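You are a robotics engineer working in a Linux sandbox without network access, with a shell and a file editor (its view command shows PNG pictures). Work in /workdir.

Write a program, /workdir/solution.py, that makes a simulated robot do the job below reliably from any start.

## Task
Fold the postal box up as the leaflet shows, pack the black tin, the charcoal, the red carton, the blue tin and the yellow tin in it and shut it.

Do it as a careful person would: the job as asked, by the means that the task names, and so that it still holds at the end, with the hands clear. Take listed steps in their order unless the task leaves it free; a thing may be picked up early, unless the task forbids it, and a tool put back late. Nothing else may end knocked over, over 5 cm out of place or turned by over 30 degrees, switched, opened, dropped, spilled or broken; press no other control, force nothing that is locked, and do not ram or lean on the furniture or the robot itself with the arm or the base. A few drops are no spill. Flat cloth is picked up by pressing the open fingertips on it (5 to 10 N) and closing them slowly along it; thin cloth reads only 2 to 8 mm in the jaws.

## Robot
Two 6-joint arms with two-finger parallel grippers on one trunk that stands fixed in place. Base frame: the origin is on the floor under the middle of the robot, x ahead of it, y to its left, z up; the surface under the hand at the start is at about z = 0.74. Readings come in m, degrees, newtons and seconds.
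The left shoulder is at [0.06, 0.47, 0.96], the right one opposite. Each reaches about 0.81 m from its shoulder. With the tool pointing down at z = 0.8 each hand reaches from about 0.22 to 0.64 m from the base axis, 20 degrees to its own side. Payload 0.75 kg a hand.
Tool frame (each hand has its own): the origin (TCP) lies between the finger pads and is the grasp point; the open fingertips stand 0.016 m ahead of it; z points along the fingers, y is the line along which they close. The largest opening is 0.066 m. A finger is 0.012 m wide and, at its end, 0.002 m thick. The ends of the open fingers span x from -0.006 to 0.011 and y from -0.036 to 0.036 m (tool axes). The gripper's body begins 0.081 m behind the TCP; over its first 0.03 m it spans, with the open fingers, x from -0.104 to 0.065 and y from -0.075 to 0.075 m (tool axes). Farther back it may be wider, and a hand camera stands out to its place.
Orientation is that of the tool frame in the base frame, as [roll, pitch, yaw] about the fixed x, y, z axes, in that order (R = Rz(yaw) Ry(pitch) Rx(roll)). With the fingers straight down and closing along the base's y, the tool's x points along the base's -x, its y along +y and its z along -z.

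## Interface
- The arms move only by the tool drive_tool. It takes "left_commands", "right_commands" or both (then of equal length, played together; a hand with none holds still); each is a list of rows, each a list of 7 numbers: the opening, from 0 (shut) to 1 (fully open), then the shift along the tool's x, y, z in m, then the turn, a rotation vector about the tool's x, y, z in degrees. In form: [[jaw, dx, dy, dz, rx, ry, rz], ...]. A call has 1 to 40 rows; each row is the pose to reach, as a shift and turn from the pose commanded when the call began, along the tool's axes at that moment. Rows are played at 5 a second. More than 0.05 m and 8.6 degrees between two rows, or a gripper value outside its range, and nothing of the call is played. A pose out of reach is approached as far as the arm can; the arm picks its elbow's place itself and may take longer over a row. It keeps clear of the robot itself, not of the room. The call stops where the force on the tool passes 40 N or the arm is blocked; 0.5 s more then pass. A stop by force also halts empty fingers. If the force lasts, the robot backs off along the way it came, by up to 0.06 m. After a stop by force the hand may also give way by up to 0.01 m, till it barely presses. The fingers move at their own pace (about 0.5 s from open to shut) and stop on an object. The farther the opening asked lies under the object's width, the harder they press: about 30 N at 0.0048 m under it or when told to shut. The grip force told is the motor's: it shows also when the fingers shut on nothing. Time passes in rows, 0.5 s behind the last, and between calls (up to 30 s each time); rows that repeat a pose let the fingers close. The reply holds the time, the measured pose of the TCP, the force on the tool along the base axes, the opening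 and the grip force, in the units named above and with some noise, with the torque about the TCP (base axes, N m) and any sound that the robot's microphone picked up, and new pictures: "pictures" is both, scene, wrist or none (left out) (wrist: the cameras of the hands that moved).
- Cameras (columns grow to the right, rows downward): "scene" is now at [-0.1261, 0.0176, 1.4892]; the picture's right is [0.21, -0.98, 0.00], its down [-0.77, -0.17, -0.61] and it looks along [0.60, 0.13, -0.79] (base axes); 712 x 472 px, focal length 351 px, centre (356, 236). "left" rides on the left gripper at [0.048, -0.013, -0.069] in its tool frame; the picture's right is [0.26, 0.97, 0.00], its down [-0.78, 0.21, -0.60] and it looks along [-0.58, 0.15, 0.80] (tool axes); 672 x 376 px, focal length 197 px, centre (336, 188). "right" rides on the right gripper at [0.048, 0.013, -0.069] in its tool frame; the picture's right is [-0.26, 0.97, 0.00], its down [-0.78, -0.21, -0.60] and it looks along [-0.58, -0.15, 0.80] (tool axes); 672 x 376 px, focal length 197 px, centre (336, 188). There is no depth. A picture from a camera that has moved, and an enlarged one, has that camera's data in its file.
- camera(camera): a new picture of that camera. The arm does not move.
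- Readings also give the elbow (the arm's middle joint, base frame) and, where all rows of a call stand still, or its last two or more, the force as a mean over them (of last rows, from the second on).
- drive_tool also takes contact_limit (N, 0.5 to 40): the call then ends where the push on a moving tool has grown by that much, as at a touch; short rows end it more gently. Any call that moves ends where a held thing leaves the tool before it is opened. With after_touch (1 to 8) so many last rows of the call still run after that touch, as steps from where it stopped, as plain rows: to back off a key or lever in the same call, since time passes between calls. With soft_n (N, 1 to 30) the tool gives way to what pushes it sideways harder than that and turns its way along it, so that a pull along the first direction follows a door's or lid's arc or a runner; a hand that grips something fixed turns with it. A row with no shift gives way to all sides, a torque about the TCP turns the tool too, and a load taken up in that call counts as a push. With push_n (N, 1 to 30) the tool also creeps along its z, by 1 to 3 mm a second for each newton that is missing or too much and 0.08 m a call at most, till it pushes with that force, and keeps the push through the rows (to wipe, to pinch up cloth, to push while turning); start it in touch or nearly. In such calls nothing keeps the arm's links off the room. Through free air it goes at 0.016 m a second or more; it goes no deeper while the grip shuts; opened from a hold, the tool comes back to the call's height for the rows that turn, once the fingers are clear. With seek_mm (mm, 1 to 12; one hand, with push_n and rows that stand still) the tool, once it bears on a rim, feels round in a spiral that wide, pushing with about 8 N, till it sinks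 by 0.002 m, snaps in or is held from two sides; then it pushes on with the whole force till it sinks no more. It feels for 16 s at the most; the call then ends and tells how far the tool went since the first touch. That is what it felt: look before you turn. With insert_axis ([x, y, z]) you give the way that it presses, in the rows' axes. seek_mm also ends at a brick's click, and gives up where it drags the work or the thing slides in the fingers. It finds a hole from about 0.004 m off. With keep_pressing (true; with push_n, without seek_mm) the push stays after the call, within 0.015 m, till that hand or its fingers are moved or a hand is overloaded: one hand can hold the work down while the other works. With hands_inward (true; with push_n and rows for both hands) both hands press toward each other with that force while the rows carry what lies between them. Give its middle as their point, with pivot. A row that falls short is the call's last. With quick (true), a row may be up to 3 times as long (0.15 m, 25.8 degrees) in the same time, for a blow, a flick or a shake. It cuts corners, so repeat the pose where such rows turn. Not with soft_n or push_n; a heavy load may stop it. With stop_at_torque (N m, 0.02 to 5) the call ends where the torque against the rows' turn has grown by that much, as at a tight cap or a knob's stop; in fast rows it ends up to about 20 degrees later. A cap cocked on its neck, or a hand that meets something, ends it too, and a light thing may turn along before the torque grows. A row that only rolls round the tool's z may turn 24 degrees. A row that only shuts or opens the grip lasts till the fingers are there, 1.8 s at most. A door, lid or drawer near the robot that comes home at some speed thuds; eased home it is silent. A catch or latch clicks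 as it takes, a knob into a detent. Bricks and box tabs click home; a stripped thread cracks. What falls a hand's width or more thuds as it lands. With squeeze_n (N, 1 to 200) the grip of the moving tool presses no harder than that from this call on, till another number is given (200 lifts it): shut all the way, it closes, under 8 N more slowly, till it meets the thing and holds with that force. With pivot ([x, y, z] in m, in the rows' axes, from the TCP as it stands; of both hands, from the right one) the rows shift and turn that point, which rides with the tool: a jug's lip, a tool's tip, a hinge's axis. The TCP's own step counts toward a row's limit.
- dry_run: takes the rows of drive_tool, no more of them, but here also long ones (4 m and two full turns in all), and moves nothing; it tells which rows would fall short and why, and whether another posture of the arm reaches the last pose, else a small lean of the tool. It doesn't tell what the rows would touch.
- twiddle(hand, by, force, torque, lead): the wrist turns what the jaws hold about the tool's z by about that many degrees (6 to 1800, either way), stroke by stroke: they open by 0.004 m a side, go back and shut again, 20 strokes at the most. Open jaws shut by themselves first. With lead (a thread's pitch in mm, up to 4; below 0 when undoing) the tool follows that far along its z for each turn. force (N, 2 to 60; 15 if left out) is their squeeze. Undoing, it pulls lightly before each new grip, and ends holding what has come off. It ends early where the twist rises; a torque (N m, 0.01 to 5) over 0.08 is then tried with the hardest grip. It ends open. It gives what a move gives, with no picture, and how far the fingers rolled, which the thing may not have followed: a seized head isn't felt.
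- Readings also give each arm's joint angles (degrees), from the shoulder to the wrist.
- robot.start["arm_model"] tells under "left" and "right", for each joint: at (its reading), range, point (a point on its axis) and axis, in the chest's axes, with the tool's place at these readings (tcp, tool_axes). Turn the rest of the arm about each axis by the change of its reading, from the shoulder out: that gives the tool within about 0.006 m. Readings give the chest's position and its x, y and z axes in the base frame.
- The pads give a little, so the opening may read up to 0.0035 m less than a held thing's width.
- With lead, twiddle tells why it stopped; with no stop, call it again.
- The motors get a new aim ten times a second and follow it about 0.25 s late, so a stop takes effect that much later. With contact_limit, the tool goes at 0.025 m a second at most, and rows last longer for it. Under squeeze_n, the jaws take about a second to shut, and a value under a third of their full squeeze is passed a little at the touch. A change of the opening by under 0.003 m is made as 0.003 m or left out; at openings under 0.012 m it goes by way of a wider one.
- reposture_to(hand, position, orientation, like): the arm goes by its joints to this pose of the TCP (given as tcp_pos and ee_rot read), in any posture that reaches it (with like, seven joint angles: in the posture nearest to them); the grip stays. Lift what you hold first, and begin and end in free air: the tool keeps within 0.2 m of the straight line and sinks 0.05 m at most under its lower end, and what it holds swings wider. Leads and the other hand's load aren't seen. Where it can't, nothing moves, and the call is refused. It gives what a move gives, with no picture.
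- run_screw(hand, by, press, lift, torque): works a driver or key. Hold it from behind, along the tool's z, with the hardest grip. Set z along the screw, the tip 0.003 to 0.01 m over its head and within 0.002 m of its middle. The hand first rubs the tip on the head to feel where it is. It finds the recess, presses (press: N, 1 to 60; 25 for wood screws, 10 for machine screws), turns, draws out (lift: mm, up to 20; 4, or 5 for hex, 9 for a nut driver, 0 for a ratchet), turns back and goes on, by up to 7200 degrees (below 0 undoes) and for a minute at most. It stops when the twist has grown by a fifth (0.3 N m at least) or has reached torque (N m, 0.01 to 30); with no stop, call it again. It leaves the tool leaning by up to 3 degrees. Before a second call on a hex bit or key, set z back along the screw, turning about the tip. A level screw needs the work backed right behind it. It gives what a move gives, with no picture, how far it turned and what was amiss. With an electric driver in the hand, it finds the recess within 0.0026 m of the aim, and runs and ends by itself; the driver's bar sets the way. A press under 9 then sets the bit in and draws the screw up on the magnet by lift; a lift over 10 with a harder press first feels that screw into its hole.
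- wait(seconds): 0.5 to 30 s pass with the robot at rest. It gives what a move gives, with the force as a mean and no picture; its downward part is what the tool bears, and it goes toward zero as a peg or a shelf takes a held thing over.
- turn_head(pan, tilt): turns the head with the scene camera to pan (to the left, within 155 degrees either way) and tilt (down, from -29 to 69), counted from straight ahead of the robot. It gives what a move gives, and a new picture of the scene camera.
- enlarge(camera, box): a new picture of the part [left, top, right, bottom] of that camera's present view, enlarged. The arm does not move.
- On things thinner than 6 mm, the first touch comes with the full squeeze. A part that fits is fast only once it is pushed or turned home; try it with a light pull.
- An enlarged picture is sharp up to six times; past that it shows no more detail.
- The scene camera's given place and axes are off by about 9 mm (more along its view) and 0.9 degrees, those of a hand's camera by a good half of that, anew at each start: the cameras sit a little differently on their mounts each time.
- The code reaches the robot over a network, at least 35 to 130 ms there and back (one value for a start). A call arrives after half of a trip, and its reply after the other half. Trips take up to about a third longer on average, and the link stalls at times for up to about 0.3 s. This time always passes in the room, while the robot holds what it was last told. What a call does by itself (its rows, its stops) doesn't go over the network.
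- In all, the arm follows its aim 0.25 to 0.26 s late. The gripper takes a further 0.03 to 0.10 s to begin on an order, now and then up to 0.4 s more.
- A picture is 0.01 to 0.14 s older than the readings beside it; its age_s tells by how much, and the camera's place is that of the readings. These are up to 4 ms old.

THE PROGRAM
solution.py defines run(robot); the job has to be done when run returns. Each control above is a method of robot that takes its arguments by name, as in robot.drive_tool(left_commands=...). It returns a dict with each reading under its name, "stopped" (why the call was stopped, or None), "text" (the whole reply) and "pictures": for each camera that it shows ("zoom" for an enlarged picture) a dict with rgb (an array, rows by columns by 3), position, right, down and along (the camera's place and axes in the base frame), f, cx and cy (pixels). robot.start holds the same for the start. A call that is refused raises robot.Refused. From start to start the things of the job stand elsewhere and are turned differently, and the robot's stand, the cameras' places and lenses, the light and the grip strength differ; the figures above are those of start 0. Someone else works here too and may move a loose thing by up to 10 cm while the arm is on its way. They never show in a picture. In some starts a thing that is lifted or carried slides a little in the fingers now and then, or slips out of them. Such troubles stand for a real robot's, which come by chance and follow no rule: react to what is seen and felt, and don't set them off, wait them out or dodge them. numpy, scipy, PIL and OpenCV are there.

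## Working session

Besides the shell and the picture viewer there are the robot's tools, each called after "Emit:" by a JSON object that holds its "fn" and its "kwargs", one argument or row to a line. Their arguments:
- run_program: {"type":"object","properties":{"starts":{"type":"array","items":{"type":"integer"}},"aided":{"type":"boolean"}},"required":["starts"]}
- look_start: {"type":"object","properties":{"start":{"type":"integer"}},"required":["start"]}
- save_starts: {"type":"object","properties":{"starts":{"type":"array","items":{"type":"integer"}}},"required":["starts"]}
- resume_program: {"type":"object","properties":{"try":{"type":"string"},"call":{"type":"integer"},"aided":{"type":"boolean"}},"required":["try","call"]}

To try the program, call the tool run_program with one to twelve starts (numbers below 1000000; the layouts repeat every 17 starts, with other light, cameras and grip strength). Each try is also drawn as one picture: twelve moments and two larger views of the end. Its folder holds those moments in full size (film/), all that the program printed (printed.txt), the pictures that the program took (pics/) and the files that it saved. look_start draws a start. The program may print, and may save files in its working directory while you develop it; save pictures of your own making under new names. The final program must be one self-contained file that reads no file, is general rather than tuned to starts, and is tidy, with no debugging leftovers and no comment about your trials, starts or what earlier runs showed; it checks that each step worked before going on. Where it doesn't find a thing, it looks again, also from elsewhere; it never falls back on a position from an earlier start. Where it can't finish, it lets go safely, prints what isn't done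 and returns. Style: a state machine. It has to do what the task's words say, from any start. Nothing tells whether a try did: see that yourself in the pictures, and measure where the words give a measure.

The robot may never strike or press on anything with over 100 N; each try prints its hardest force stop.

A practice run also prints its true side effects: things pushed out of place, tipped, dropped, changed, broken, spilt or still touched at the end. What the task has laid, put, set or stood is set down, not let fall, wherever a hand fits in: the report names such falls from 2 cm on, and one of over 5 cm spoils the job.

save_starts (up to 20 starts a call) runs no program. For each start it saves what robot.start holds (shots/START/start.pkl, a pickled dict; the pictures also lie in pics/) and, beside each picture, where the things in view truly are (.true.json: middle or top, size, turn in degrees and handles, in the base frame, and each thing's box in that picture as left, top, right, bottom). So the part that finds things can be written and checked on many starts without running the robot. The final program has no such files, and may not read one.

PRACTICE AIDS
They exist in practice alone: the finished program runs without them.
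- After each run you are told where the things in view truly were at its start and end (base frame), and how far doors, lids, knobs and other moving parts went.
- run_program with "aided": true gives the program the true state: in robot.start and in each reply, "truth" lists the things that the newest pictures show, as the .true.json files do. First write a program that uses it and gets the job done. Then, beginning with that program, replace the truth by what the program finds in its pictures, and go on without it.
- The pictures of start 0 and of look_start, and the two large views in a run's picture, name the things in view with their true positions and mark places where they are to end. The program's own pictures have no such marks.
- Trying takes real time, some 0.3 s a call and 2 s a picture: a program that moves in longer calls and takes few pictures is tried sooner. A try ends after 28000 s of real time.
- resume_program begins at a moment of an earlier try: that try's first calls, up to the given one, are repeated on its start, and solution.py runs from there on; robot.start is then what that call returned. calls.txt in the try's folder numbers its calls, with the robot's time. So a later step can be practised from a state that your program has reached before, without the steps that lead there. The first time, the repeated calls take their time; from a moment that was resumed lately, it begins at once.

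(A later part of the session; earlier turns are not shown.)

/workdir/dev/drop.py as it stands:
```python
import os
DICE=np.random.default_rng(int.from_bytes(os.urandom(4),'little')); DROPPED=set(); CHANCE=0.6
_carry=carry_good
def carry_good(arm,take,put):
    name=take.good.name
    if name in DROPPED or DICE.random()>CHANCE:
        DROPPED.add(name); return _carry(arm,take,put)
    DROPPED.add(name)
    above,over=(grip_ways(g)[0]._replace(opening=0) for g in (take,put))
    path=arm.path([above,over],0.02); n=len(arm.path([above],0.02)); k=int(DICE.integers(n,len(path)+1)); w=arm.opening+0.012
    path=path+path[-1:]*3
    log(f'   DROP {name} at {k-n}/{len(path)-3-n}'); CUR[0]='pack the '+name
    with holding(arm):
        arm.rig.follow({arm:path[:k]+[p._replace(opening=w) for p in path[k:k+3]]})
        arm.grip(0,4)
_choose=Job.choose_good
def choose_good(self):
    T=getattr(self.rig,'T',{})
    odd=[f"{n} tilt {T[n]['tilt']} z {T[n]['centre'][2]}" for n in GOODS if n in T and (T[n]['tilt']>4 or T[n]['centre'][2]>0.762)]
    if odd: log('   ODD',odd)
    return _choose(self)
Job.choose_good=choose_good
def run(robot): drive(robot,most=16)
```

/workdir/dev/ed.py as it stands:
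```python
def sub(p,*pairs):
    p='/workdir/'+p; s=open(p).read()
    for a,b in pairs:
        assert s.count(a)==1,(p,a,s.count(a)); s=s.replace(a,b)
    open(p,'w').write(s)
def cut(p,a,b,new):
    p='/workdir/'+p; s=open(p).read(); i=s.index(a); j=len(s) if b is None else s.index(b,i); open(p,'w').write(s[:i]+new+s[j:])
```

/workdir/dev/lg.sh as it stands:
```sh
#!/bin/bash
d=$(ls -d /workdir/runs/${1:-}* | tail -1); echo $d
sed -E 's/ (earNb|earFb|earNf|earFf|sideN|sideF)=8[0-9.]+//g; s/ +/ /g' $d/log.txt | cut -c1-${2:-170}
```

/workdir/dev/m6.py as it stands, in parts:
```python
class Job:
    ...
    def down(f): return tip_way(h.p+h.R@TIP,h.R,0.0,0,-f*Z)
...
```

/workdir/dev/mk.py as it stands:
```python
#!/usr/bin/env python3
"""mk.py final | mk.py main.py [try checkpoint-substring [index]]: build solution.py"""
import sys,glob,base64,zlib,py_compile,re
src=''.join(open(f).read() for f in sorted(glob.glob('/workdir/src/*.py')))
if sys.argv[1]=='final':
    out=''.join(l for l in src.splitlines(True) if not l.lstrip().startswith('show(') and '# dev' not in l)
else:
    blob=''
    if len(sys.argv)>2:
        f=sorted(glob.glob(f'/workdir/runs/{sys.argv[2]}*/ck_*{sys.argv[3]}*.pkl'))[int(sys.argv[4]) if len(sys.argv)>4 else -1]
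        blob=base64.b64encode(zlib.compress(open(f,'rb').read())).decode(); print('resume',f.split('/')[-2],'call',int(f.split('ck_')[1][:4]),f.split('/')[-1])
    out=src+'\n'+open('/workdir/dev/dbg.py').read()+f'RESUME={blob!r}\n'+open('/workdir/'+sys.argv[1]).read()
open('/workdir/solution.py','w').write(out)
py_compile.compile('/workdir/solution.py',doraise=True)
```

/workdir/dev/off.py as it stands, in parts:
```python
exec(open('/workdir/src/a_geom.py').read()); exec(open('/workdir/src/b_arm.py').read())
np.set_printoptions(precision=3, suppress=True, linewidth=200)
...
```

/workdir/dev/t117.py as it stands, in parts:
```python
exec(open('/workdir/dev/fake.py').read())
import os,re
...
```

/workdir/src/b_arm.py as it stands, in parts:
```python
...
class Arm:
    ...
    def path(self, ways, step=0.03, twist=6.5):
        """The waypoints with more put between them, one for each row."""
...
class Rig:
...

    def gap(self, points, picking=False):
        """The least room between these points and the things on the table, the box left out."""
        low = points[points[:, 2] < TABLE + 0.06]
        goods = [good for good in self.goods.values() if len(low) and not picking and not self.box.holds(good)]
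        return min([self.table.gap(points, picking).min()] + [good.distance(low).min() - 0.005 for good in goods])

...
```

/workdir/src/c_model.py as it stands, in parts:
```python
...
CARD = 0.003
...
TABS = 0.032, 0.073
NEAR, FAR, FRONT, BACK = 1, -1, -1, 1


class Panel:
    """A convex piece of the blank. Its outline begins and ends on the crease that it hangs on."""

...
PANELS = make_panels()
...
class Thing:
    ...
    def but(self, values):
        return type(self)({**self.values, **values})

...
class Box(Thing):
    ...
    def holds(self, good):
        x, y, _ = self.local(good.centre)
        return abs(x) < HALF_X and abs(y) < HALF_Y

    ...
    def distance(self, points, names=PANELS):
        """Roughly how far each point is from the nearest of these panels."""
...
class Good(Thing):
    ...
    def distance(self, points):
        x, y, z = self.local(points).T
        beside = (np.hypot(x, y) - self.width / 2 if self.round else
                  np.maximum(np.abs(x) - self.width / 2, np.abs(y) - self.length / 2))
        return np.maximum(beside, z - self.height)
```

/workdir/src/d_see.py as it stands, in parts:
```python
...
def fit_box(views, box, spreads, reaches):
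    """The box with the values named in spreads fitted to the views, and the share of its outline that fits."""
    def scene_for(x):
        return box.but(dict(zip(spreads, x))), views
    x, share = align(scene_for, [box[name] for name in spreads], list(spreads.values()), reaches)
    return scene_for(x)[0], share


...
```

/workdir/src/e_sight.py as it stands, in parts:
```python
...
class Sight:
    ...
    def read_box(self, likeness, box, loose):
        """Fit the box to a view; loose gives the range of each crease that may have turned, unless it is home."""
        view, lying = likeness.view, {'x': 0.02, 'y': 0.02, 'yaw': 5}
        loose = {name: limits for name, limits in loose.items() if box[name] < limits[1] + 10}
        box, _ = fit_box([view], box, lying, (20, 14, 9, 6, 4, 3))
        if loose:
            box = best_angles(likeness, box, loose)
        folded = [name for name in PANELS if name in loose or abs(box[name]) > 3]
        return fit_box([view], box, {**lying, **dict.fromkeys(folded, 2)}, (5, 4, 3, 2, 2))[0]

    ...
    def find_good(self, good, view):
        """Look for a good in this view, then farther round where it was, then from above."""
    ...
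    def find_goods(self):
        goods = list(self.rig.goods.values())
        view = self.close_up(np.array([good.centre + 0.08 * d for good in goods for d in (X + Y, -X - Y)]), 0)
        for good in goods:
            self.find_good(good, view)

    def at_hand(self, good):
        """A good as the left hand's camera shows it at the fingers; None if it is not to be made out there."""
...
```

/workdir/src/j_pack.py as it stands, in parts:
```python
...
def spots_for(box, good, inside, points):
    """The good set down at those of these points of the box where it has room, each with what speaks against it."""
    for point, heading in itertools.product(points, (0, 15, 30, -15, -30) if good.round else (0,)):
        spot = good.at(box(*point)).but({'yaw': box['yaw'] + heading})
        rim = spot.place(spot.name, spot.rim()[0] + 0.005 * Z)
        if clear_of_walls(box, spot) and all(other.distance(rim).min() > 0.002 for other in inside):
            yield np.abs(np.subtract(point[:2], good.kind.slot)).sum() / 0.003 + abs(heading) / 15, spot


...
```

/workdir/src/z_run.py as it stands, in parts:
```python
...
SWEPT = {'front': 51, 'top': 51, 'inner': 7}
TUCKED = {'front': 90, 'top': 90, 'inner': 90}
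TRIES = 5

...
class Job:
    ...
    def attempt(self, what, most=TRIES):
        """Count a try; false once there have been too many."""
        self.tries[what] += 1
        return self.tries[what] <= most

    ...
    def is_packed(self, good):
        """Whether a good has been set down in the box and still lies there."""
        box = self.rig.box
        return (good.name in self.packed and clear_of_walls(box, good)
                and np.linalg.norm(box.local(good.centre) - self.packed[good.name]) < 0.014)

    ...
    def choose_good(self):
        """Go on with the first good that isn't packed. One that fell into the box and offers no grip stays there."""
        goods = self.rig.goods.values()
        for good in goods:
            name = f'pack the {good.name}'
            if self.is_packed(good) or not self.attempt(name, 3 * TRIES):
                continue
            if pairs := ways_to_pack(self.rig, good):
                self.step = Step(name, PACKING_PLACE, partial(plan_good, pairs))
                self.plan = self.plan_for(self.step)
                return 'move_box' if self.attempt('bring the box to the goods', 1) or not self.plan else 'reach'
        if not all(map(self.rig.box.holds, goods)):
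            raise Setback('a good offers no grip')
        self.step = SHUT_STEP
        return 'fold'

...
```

```bash
cd /workdir; bash dev/lg.sh 094_start119 210 | sed -n '/^\[650\]/,$p' | head -60; ls runs/094_start119/pics | grep png | tail -90 | head -40 | tr '\n' ' '; grep -E "^6(5|6)[0-9] " runs/094_start119/calls.txt | tr '\n' ';'
```

```text
[650] == pack pack the yellow tin
 gripped l err [ 0.5 -0.4 1.1] [-0.1 -0.2 -0.1] F [6.0, -9.2, 0.4] w 0.0372 32.8
 over l err [-0. 3.1 -3.1] [ 0.6 0.2 -0.1] F [-8.8, 11.5, 0.9] w 0.0372 33.1
 at hand same 0.65 (8, 0, 0, 0.02) 0
 set l err [ 0.3 -0.8 0.2] [-0.2 0. 0.2] F [0.3, -0.4, 6.0] w 0.0372 32.7
[666] survey 0.60 t=1157.3 true [0.364, -0.028] -174, est [ 0.354 -0.033] -174.2
 fits black tin [0.57 0.52 0.57 0.15 0. 0.12 0.04]
 black tin in box [-0. 27. 3.] yaw -0 err [ -7.6 -0.9 -10. ] -0 tilt 0
 charcoal in box [-57. 24. 3.] yaw 1 err [-10. -2. -10.] 1 tilt 0
 red carton in box [53. 28. 3.] yaw 0 err [-9. -0.8 -9. ] 0 tilt 0
 fits blue tin [0.17 0.25 0.18 0. 0. 0. 0. ]
 fits blue tin [0.15 0.21 0.15 0. 0. 0. 0. ]
 fits blue tin [0.06 0.15 0.1 0.11 0. 0.1 0. ]
 fits blue tin [0. 0.29 0. 0.26 0. 0.18 0.03]
 fits blue tin [0. 0.28 0. 0.25 0. 0.11 0. ]
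 blue tin [ 0.113 -0.058 0.74 ] yaw -174 err [-255.5 -67. -13. ] -6 tilt 0
 fits yellow tin [0.52 0.49 0.52 0.18 0. 0.1 0. ]
 yellow tin in box [-24. -40. 3.] yaw -0 err [ 5.5 -1.9 -31. ] -6 tilt 0
 ODD ['yellow tin tilt 0 z 0.774']
[677] == reach pack the yellow tin
 at hand 0.2 [-1.5 21.8 0. ] 0
 SETBACK the yellow tin is not where it was ['state:2712', 'reach:2570']
setback: the yellow tin is not where it was
[680] == recover 
[685] survey 0.58 t=1184.0 true [0.364, -0.028] -174, est [ 0.355 -0.033] -174.1
 black tin in box [ 0. 30. 3.] yaw -0 err [ -7.7 -3.4 -10. ] -0 tilt 0
 charcoal in box [-57. 24. 3.] yaw 1 err [ -9.9 -2. -10. ] 1 tilt 0
 red carton in box [54. 28. 3.] yaw -0 err [-10.3 -1. -9. ] -0 tilt 0
 fits blue tin [0. 0.14 0.15 0. 0. 0. 0. ]
 fits blue tin [0. 0.02 0. 0. 0. 0. 0. ]
 fits blue tin [0. 0.08 0.34 0.08 0.08 0.09 0.12]
 fits blue tin [0. 0.13 0. 0. 0. 0. 0. ]
 fits blue tin [0. 0.28 0. 0.25 0. 0.05 0.32]
 blue tin in box [ 14. -30. 3.] yaw 0 err [-30.3 -13.6 -10. ] -6 tilt 0
 fits yellow tin [0.59 0.51 0.59 0.19 0.06 0.12 0.24]
 yellow tin in box [-24. -40. 3.] yaw -0 err [ 5.6 -1.8 -31. ] -6 tilt 0
 ODD ['yellow tin tilt 0 z 0.774']
[696] == reach pack the blue tin
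 at hand 0.19 [ 2. 14.9 0. ] 0
 SETBACK the blue tin is not where it was ['state:2712', 'reach:2570']
setback: the blue tin is not where it was
[699] == recover 
[704] survey 0.60 t=1209.5 true [0.364, -0.028] -174, est [ 0.355 -0.033] -174.2
 fits black tin [0.59 0.52 0.55 0.15 0. 0.12 0. ]
 black tin in box [-0. 29. 3.] yaw -0 err [ -7.4 -2.8 -10. ] -0 tilt 0
 charcoal in box [-57. 24. 3.] yaw 1 err [-10.1 -1.8 -10. ] 1 tilt 0
 red carton in box [53. 28. 3.] yaw 0 err [-9.1 -0.6 -9. ] 0 tilt 0
 fits blue tin [0.13 0.24 0.09 0. 0. 0. 0. ]
 fits blue tin [0.24 0.2 0.19 0. 0. 0. 0. ]
 fits blue tin [0.42 0.15 0.53 0.12 0.1 0.07 0.31]
 blue tin in box [ 18. -33. 3.] yaw 0 err [-34.4 -10.5 -10. ] -6 tilt 0
 fits yellow tin [0.37 0.48 0.34 0.22 0.18 0.2 0. ]
 yellow tin in box [-29. -38. 3.] yaw -0 err [ 11. -3. -31.] -6 tilt 0
 ODD ['yellow tin tilt 0 z 0.774']
[707] == reach pack the blue tin
 at hand 0.19 [ 3.2 14.3 0. ] 0
 SETBACK the blue tin is not where it was ['state:2712', 'reach:2570']
setback: the blue tin is not where it was
[710] == recover 
[715] survey 0.58 t=1222.3 true [0.364, -0.028] -174, est [ 0.355 -0.033] -174.1
659_zoom.png 660_zoom.png 664_left.png 668_left.png 670_left.png 680_zoom.png 681_zoom.png 684_left.png 688_left.png 695_zoom.png 696_zoom.png 700_left.png 703_left.png 707_left.png 709_left.png 719_zoom.png 720_zoom.png 721_zoom.png 722_zoom.png 725_left.png 729_left.png 733_left.png 738_zoom.png 739_zoom.png 740_zoom.png 741_zoom.png 745_left.png 749_left.png 753_left.png 758_zoom.png 759_zoom.png 760_zoom.png 761_zoom.png 764_left.png 769_zoom.png 770_zoom.png 771_zoom.png 772_zoom.png 775_left.png 782_zoom.png 650 1136.4 s camera;651 1139.1 s drive_tool;652 1140.3 s drive_tool;653 1141.9 s drive_tool;654 1142.0 s camera;655 1144.9 s drive_tool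;656 1145.0 s camera;657 1146.3 s drive_tool;658 1147.8 s drive_tool;659 1149.0 s drive_tool;660 1150.5 s drive_tool;661 1151.3 s drive_tool;662 1152.5 s drive_tool;663 1153.8 s drive_tool;664 1154.6 s drive_tool;665 1157.3 s reposture_to;666 1157.4 s enlarge;667 1157.7 s enlarge;668 1158.0 s enlarge;669 1158.2 s enlarge;
```

```bash
cd /workdir; cat > /tmp/e1.py <<'EOF'
import sys; sys.path.insert(0,'/workdir/dev')
from ed import *
sub('src/z_run.py',("TUCKED = {'front': 90, 'top': 90, 'inner': 90}\n",""),
 ("if self.is_packed(good) or not self.attempt(name, 3 * TRIES):","if self.is_packed(good) or self.rig.covers(good) or not self.attempt(name, 3 * TRIES):"))
sub('src/c_model.py',("NEAR, FAR, FRONT, BACK = 1, -1, -1, 1\n","""NEAR, FAR, FRONT, BACK = 1, -1, -1, 1

# The creases that stay square once the inner wall is down.
TUCKED = dict.fromkeys(['front', 'top', 'inner', ('side', NEAR), ('side', FAR), ('ear', NEAR, FRONT), ('ear', FAR, FRONT)], 90)
"""))
sub('src/e_sight.py',("""        box, _ = fit_box([view], box, lying, (20, 14, 9, 6, 4, 3))
""","""        square = TUCKED if box['inner'] > 80 else {}
        box, _ = fit_box([view], box.but(square), lying, (20, 14, 9, 6, 4, 3))
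"""),
("folded = [name for name in PANELS if name in loose or abs(box[name]) > 3]","folded = [name for name in PANELS if name in loose or abs(box[name]) > 3 and name not in square]"),
("""        goods = list(self.rig.goods.values())
""","""        \"\"\"The goods outside the box and on top come first. One that another covers stays where it was.\"\"\"
        goods = sorted(self.rig.goods.values(), key=lambda good: (self.rig.box.holds(good), -good['z']))
"""),
("""        for good in goods:
            self.find_good(good, view)
""","""        for good in goods:
            if not self.rig.covers(good):
                self.find_good(good, view)
"""))
sub('src/b_arm.py',('''    def gap(self, points, picking=False):
        """The least room between these points and the things''','''    def covers(self, good):
        """Whether another good lies on this one."""
        return any(other['z'] > good['z'] + 0.015 and good.distance(other.centre[None])[0] < 0.008
                   for other in self.goods.values())

    def gap(self, points, picking=False):
        """The least room between these points and the things'''))
sub('src/j_pack.py',("yield np.abs(np.subtract(point[:2], good.kind.slot)).sum() / 0.003 + abs(heading) / 15, spot",
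 "yield np.abs(np.subtract(point, (*good.kind.slot, CARD))) @ (1, 1, 5) / 0.003 + abs(heading) / 15, spot"))
EOF
python3 /tmp/e1.py; sed -n 1,20p src/c_model.py; grep -n "def level_under" -A10 src/b_arm.py; cat src/f_sides.py src/g_ears.py
```

```text
# ------------------------------------------------------- the box as a model
# The blank's frame: origin under the middle of its floor, x toward the near side, y toward the lid.

CARD = 0.003
HALF_X, HALF_Y, WALL = 0.0965, 0.0815, 0.0467
EAR_Y, LID_X, LID_Y, FLAP_Y, TOP_Y, INNER_Y = 0.078, 0.092, 0.1294, 0.281, -0.1296, -0.1362
TABS = 0.032, 0.073
NEAR, FAR, FRONT, BACK = 1, -1, -1, 1

# The creases that stay square once the inner wall is down.
TUCKED = dict.fromkeys(['front', 'top', 'inner', ('side', NEAR), ('side', FAR), ('ear', NEAR, FRONT), ('ear', FAR, FRONT)], 90)


class Panel:
    """A convex piece of the blank. Its outline begins and ends on the crease that it hangs on."""

    def __init__(self, parent, outline):
        self.parent = parent
        self.outline = np.column_stack([outline, np.zeros(len(outline))])
326:    def level_under(self, good):
327-        """What a good at this place stands on: another good, the box's floor, the board or the table."""
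328-        for other in self.goods.values():
329-            if other.name != good.name and self.box.holds(other) and other.distance(good(0, 0, 0.005)[None])[0] < 0.008:
330-                return other['z'] + other.height
331-        if self.box.holds(good):
332-            return TABLE + CARD
333-        return TABLE if self.table is not None and self.table.apart[Table.cells(good.centre)] > 0 else BOARD
334-
335-    def covers(self, good):
336-        """Whether another good lies on this one."""


# ---------------------------------------------------------------- the sides
# A flat side offers no hold. One finger pins it beside its back ear while the other bows that ear up;
# the raised ear is a handle to bend the side up a little; then the side can be pinched and folded over.

EAR_LENGTH = 0.0546
PIN_FORCE = 22
THINNEST = 0.0008
LOWEST_LEAN, OVERFOLD = 143, 155
EAR_LIFT_PITCHES = 0, -8, -14, -20, -26
WRENCH_PITCHES = 0, 10, 20, 30
PINCH_POSES = [(lean, pitch) for lean in (25, 20) for pitch in (0, 10, 20, 30, 40)]


def land_on_card(arm, finger=0):
    tip = arm.land(finger)
    if tip[2] > TABLE + CARD + 0.01:
        raise Setback('something lies on the card')
    return tip


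def confirm(rig, held, what):
    """End a fold once the hands are clear. It has failed if the card left the fingers on the way."""
    rig.trail = []
    if not held:
        raise Setback(f'the {what} slipped from the fingers')


def ear_lift_way(box, s, pitch, lean, opening=OPEN, force=0, ask=None, pin=None):
    """The front finger on the side next to its back ear, the other one beyond that ear's end."""
    pin = box(s * 0.123, EAR_Y + EAR_LENGTH - 0.0615, CARD) if pin is None else pin
    return tip_way(pin, tool_axes(-box.y, lean, pitch), opening, 1, -force * Z, ask)


def ear_lift_ways(box, s, pitch):
    return [shifted(ear_lift_way(box, s, pitch, -5), 0.04 * Z), ear_lift_way(box, s, pitch, 5, force=PIN_FORCE),
            shifted(ear_lift_way(box, s, pitch, -49, 0.056, PIN_FORCE), -0.01 * box.y)]


def plan_lift(s, rig, box):
    return s, rig.right.first_that_fits(lambda a: ear_lift_ways(box, s, a), EAR_LIFT_PITCHES)


def lift_ear(rig, s, pitch):
    arm, box = rig.right, rig.box
    top, *rest = ear_lift_ways(box, s, pitch)
    arm.jump(top, rest, camera=box.x)
    arm.move(top, shifted(ear_lift_way(box, s, pitch, -4), 0.008 * Z), step=0.015)
    pin = land_on_card(arm, 1)
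    show(arm, 'landed %s' % ((pin - box(s * 0.123, EAR_Y + EAR_LENGTH - 0.0615, CARD)) @ box.R * 1000).round(1))
    level = math.degrees(math.asin((CARD - 0.0004) / OPEN))

    def way(lean, opening=OPEN, force=PIN_FORCE, ask=None):
        return ear_lift_way(box, s, pitch, lean, opening, force, ask, pin)

    arm.move(way(-3, force=8), way(-1, force=14), way(1, force=20), way(level), way(level))
    show(arm, 'level %s' % ((arm.tip(-1) - pin) @ box.R * 1000).round(1))
    arm.move(*[way(level, w, ask=0.03) for w in (0.064, 0.063, 0.062, 0.062, 0.062, 0.062)], squeeze_n=9)
    show(arm, 'closed')
    gap = arm.opening + 0.0015 - EAR_LENGTH
    if not 0.003 < gap < 0.012:
        raise Setback('the finger missed the end of the ear')

    def raised(angle, opening=None, force=PIN_FORCE, ask=0.03):
        along, up = gap + EAR_LENGTH * cos(angle), EAR_LENGTH * sin(angle)
        return way(level - 1 - math.degrees(math.atan2(up, along)), opening or math.hypot(along, up), force, ask)

    arm.move(*[raised(a) for a in steps(0, 24, 3)])
    arm.move(*[raised(a) for a in steps(24, 58, 4)], *[raised(58)] * 22)
    show(arm, 'up')
    held = arm.opening > 0.045
    arm.move(raised(58, force=10), *[shifted(raised(58, w, 0, OPEN), 0.004 * Z) for w in (0.062, OPEN, OPEN)])
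    arm.move(*[shifted(raised(a, OPEN, 0, OPEN), h * Z) for a, h in
               ((45, 0.004), (30, 0.005), (20, 0.008), (12, 0.014), (6, 0.025), (0, 0.06))], squeeze_n=200)
    confirm(rig, held, 'ear')


def wrench_way(box, s, pitch, angle, ask=0.01):
    """The raised back ear held by its two edges, and turned with the side about the side's crease."""
    ear, inward = box['ear', s, BACK], -s * box.x
    height = max(0.0075, CARD / 2 + 0.033 * sin(ear) - 0.010)
    grip = np.array([s * 0.1198, EAR_Y + 0.033 * cos(ear) - 0.008 * np.tan(np.radians(pitch)), height])
    hinge = box(s * HALF_X, grip[1], CARD / 2)
    fold = turn(np.cross(Z, inward), angle)
    return tip_way(hinge + fold @ (box(*grip) - hinge), tool_axes(inward, -angle, s * pitch), 0.043, ask=ask)


def wrench_ways(box, s, pitch):
    return [shifted(wrench_way(box, s, pitch, box['side', s], OPEN), 0.06 * Z),
            wrench_way(box, s, pitch, box['side', s]), wrench_way(box, s, pitch, 58)]


def take_ear(arm, box, s, pitch, then):
    top, low, _ = wrench_ways(box, s, pitch)
    arm.jump(top, [low, *then])
    arm.move(top, low._replace(opening=OPEN), step=0.02)
    arm.grip(low.opening, 6)
    show(arm, 'ear gripped')
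    if not 0.036 < arm.opening < 0.046:
        raise Setback('the fingers missed the ear')


def leave_ear(arm):
    arm.grip(0.054)
    arm.shift(-0.07 * arm.way.R[:, 2])


def plan_wrench(s, rig, box):
    return s, rig.right.first_that_fits(lambda a: wrench_ways(box, s, a), WRENCH_PITCHES)


def wrench_side(rig, s, pitch):
    arm, box = rig.right, rig.box
    ways = [wrench_way(box, s, pitch, a) for a in steps(box['side', s], 60, 4)]
    take_ear(arm, box, s, pitch, ways[-2:-1])
    arm.move(*ways, *ways[-1:] * 30)
    show(arm, 'wrenched')
    held = arm.opening > 0.036
    arm.move(*[wrench_way(box, s, pitch, a) for a in steps(60, 33, 6)])
    leave_ear(arm)
    confirm(rig, held, 'ear')


def wall_way(box, s, angle, pitch, y=0.03, height=0.016, opening=0.0, force=0):
    """The side between the fingers while it stands at this angle."""
    inward = -s * box.x
    fold = turn(np.cross(Z, inward), angle - 90)
    return tip_way(box(s * HALF_X, y, CARD / 2) + fold @ Z * height, fold @ tool_axes(inward, 0, s * pitch), opening,
                   force=-force * Z)


def pinch_ways(box, s, lean, pitch):
    """The outer finger goes in under the leaning side; then the jaws close while they rise with its rim."""
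    inward, start = -s * box.x, box['side', s]
    R = tool_axes(inward, lean, s * pitch)
    down = unit(R[:, 2] - box.y * (R[:, 2] @ box.y))

    def rim(angle):
        return box(s * (HALF_X + WALL * cos(angle) + CARD / 2 * sin(angle)), 0.03, CARD / 2 + WALL * sin(angle))

    def way(angle, depth, slack):
        gap = reach * np.tan(np.radians(max(0, 90 - lean - angle))) + CARD
        return tip_way(rim(angle) + down * depth - inward * slack / 2, R, gap + slack, -1,
                       ask=gap + slack - CARD * (slack < 0.003))

    reach = min(0.031, (rim(start)[2] - TABLE - 0.004) / cos(lean))
    return ([way(start, d, slack) for d, slack in ((-0.03, 0.022), (0, 0.018), (reach, 0.014), (reach, 0.014),
                                                   (reach, 0.014), (reach, 0.008), (reach, 0.004))]
            + [way(a, reach, 0) for a in (start, *steps(start, 90 - lean, 2.5))])


def overfold_way(box, s, angle, pitch, height=0.016):
    """A raised back ear stands on the back wall like a foot till the side leans far enough to flatten it."""
    foot = EAR_LENGTH * sin(max(0, box['ear', s, BACK])) * np.interp(angle, (90, 126, 144), (0, 0.6, 0))
    return shifted(wall_way(box, s, angle, pitch, height=height, force=np.interp(angle, (126, 144), (0, 4))), foot * Z)


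def press_way(box, s, angle, pitch, ask=0.0):
    """The side pinched near its rim. Where the hand can lean no farther, the outer fingertip presses the side on."""
    spot = box.but({('side', s): angle}).on(('side', s), s * (HALF_X + 0.031), 0.03, -CARD / 2)
    gap = np.interp(angle, (LOWEST_LEAN, 152), (CARD, 0.009))
    return tip_way(spot, wall_way(box, s, min(angle, LOWEST_LEAN), pitch).R, gap, -1,
                   -np.interp(angle, (135, OVERFOLD), (0, 16)) * Z, gap if angle > LOWEST_LEAN else ask)


def fold_side_ways(box, s, far, lean, pitch):
    return (pinch_ways(box, s, min(lean, 90 - box['side', s]), pitch)
            + [overfold_way(box, s, a, pitch) for a in (90, far)])


def plan_side(s, rig, box):
    """A side that lies low can only be pinched near its rim, which is enough to raise it for a second, deep pinch."""
    far = LOWEST_LEAN if box['side', s] > 42 else 98

    def ways(pose):
        return fold_side_ways(box, s, far, *pose) + [press_way(box, s, OVERFOLD, pose[1])] * (far == LOWEST_LEAN)

    return s, far, *rig.right.first_that_fits(ways, PINCH_POSES)


def fold_side(rig, s, far, lean, pitch):
    arm, box = rig.right, rig.box
    ways = fold_side_ways(box, s, far, lean, pitch)
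    arm.jump(ways[0], ways[1:], camera=box.y)
    arm.move(*ways[:7], step=0.015)
    show(arm, 'deep')
    arm.move(*ways[7:-2])
    pinch(arm, 'side')
    start = max(90 - lean, box['side', s])
    height = max(0.016, (arm.tip()[2] - TABLE - CARD / 2) / sin(start))
    arm.move(*[overfold_way(box, s, a, pitch, height) for a in steps(start, far, 2.5)])
    rig.call('wait', seconds=2 if far == LOWEST_LEAN else 7)
    show(arm, 'held')
    held = arm.opening > THINNEST
    arm.move(*[wall_way(box, s, a, pitch, height=height) for a in steps(far, max(0.56 * far, start), 6)])
    if held and far == LOWEST_LEAN:
        press_side(arm, box, s, pitch)
    arm.grip(0.024)
    arm.shift(0.03 * Z - 0.04 * arm.way.R[:, 2])
    confirm(rig, held, 'side')


def press_side(arm, box, s, pitch):
    """Card keeps three fifths of a fold. A side that leans out holds its ears too high for the front wall's top."""
    arm.grip(0.02)
    arm.move(*[wall_way(box, s, 80, pitch, height=0.031, opening=0.02)] * 3)
    pinch(arm, 'side')
    arm.move(*[press_way(box, s, a, pitch) for a in (*steps(80, 135, 5), *steps(135, OVERFOLD, 1.25))])
    arm.rig.call('wait', seconds=7)
    show(arm, 'pressed')
    arm.move(*[press_way(box, s, a, pitch) for a in (*steps(OVERFOLD, 135, 3), *steps(135, 91, 6))])


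def hold_way(box, s, y, pitch, opening=0.0, rise=0.0, force=0):
    """A standing side between the fingers."""
    way = wall_way(box, s, 90, pitch, y, 0.024, opening, force)
    return shifted(way, -rise * way.R[:, 2])


def pinch(arm, what):
    arm.grip(0, 4)
    if arm.opening < THINNEST:
        raise Setback(f'the fingers missed the {what}')


def take_side(arm, box, s, y, pitch, then=(), beside=None):
    top, low = (hold_way(box, s, y, pitch, 0.03, rise) for rise in (0.065, 0))
    arm.jump(top, flip=arm.best_flip([top, low, *then], beside=beside))
    arm.move(top, low, low, low, step=0.02)
    pinch(arm, 'side')


def leave_side(arm):
    arm.move(arm.way._replace(wrench=NO_WRENCH))
    arm.grip(0.024)
    arm.shift(-0.07 * arm.way.R[:, 2])


# ----------------------------------------------------------------- the ears
# The left hand holds the blank down while the right one pinches an ear and twists it in.
# An ear that stays short of square jams the wall that rises under it; a front ear beyond square stops the inner wall.

EAR_PITCHES = 0, 7, 14
EAR_TWIST = {FRONT: 147, BACK: 154}


def anchor_ways(box, x, heading, lean):
    """The shut fingers on the flat inner wall; they lean along the box, turned toward its far side by the heading."""
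    spot = box(x, -0.164, CARD)
    R = tool_axes(turn(Z, heading) @ box.y, lean)
    return [tip_way(spot + 0.07 * Z, R, 0), tip_way(spot + 0.009 * Z, R, 0), tip_way(spot, R, 0, force=-12 * Z)]


def anchor(arm, ways, flip):
    top, low, down = ways
    arm.jump(top, [low, down], flip=flip)
    arm.move(top, top, low, step=0.02)
    land_on_card(arm)
    arm.press(down.wrench[:3])


def lift_anchor(arm):
    arm.move(arm.way._replace(wrench=NO_WRENCH))
    arm.shift(0.08 * Z)


def ear_way(box, s, t, angle, pitch, opening=0.0, rise=0.0):
    """An ear between the fingers while it is turned in by this angle.

    The side is kept leaning out a little, or else a front ear's corner would catch in the floor's slot.
    """
    upright = turn(np.cross(Z, -s * box.x), -5)
    twist = turn(upright @ Z, s * t * angle) @ upright
    R = twist @ tool_axes(-s * box.x, 0, -s * t * pitch)
    spot = box(s * HALF_X, t * EAR_Y, CARD / 2) + twist @ (t * 0.035 * box.y + 0.028 * Z)
    return tip_way(spot - rise * R[:, 2], R, opening)


def ear_ways(box, s, t, pitch):
    start = box['ear', s, t]
    return ([ear_way(box, s, t, start, pitch, 0.03, rise) for rise in (0.05, 0)]
            + [ear_way(box, s, t, a, pitch) for a in steps(start, EAR_TWIST[t], 36)])


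def plan_ear(s, t, rig, box):
    """The left hand's waypoints and flip, the right hand's pitch, and where the left arm will be."""
    pitches = [pitch for pitch in EAR_PITCHES if rig.right.can(ear_ways(box, s, t, pitch))]
    if not pitches:
        raise Setback('an ear is out of reach')
    places = (-s * 0.072,) if t == FRONT else (0.03, -0.03)
    for x, heading, lean, flip in itertools.product(places, (-15, 0, 25), (35, 28, 42), FLIPS):
        ways = anchor_ways(box, x, heading, lean)
        if rig.left.strain(ways, flip) <= 0:
            beside = rig.left.body_along(ways[2:], flip)
            for pitch in pitches:
                if rig.right.can(ear_ways(box, s, t, pitch), beside):
                    return s, t, ways, flip, pitch, beside
    raise Setback('no room for both hands at an ear')


def fold_ear(rig, s, t, ways, flip, pitch, beside):
    arm, box = rig.right, rig.box
    anchor(rig.left, ways, flip)
    top, low, *rest = ear_ways(box, s, t, pitch)
    arm.jump(top, flip=arm.best_flip([top, low, *rest], beside=beside))
    arm.move(top, low, low, low, step=0.02)
    pinch(arm, 'ear')
    arm.move(*[ear_way(box, s, t, a, pitch) for a in steps(box['ear', s, t], EAR_TWIST[t], 6)])
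    rig.call('wait', seconds=7)
    show(arm, 'twisted')
    held = arm.opening > THINNEST
    arm.move(*[ear_way(box, s, t, a, pitch) for a in steps(EAR_TWIST[t], 0.6 * EAR_TWIST[t], 6)])
    arm.grip(0.02)
    arm.shift(0.06 * Z)
    lift_anchor(rig.left)
    confirm(rig, held, 'ear')
```

```bash
cd /workdir; cat > /tmp/e1.py <<'EOF'
import sys; sys.path.insert(0,'/workdir/dev')
from ed import *
sub('src/c_model.py',("TUCKED = dict.fromkeys(['front', 'top', 'inner', ('side', NEAR), ('side', FAR), ('ear', NEAR, FRONT), ('ear', FAR, FRONT)], 90)",
"TUCKED = dict.fromkeys([('side', NEAR), ('side', FAR), ('ear', NEAR, FRONT), ('ear', FAR, FRONT),\n                        'front', 'top', 'inner'], 90)"))
EOF
python3 /tmp/e1.py; python3 dev/mk.py final; python3 dev/lint.py; cp -r src bak/src_098; python3 dev/mk.py dev/drop.py
```

```text
once only: []
frame 652 {'name'}
undefined: set()
long: [] lines 2606
```

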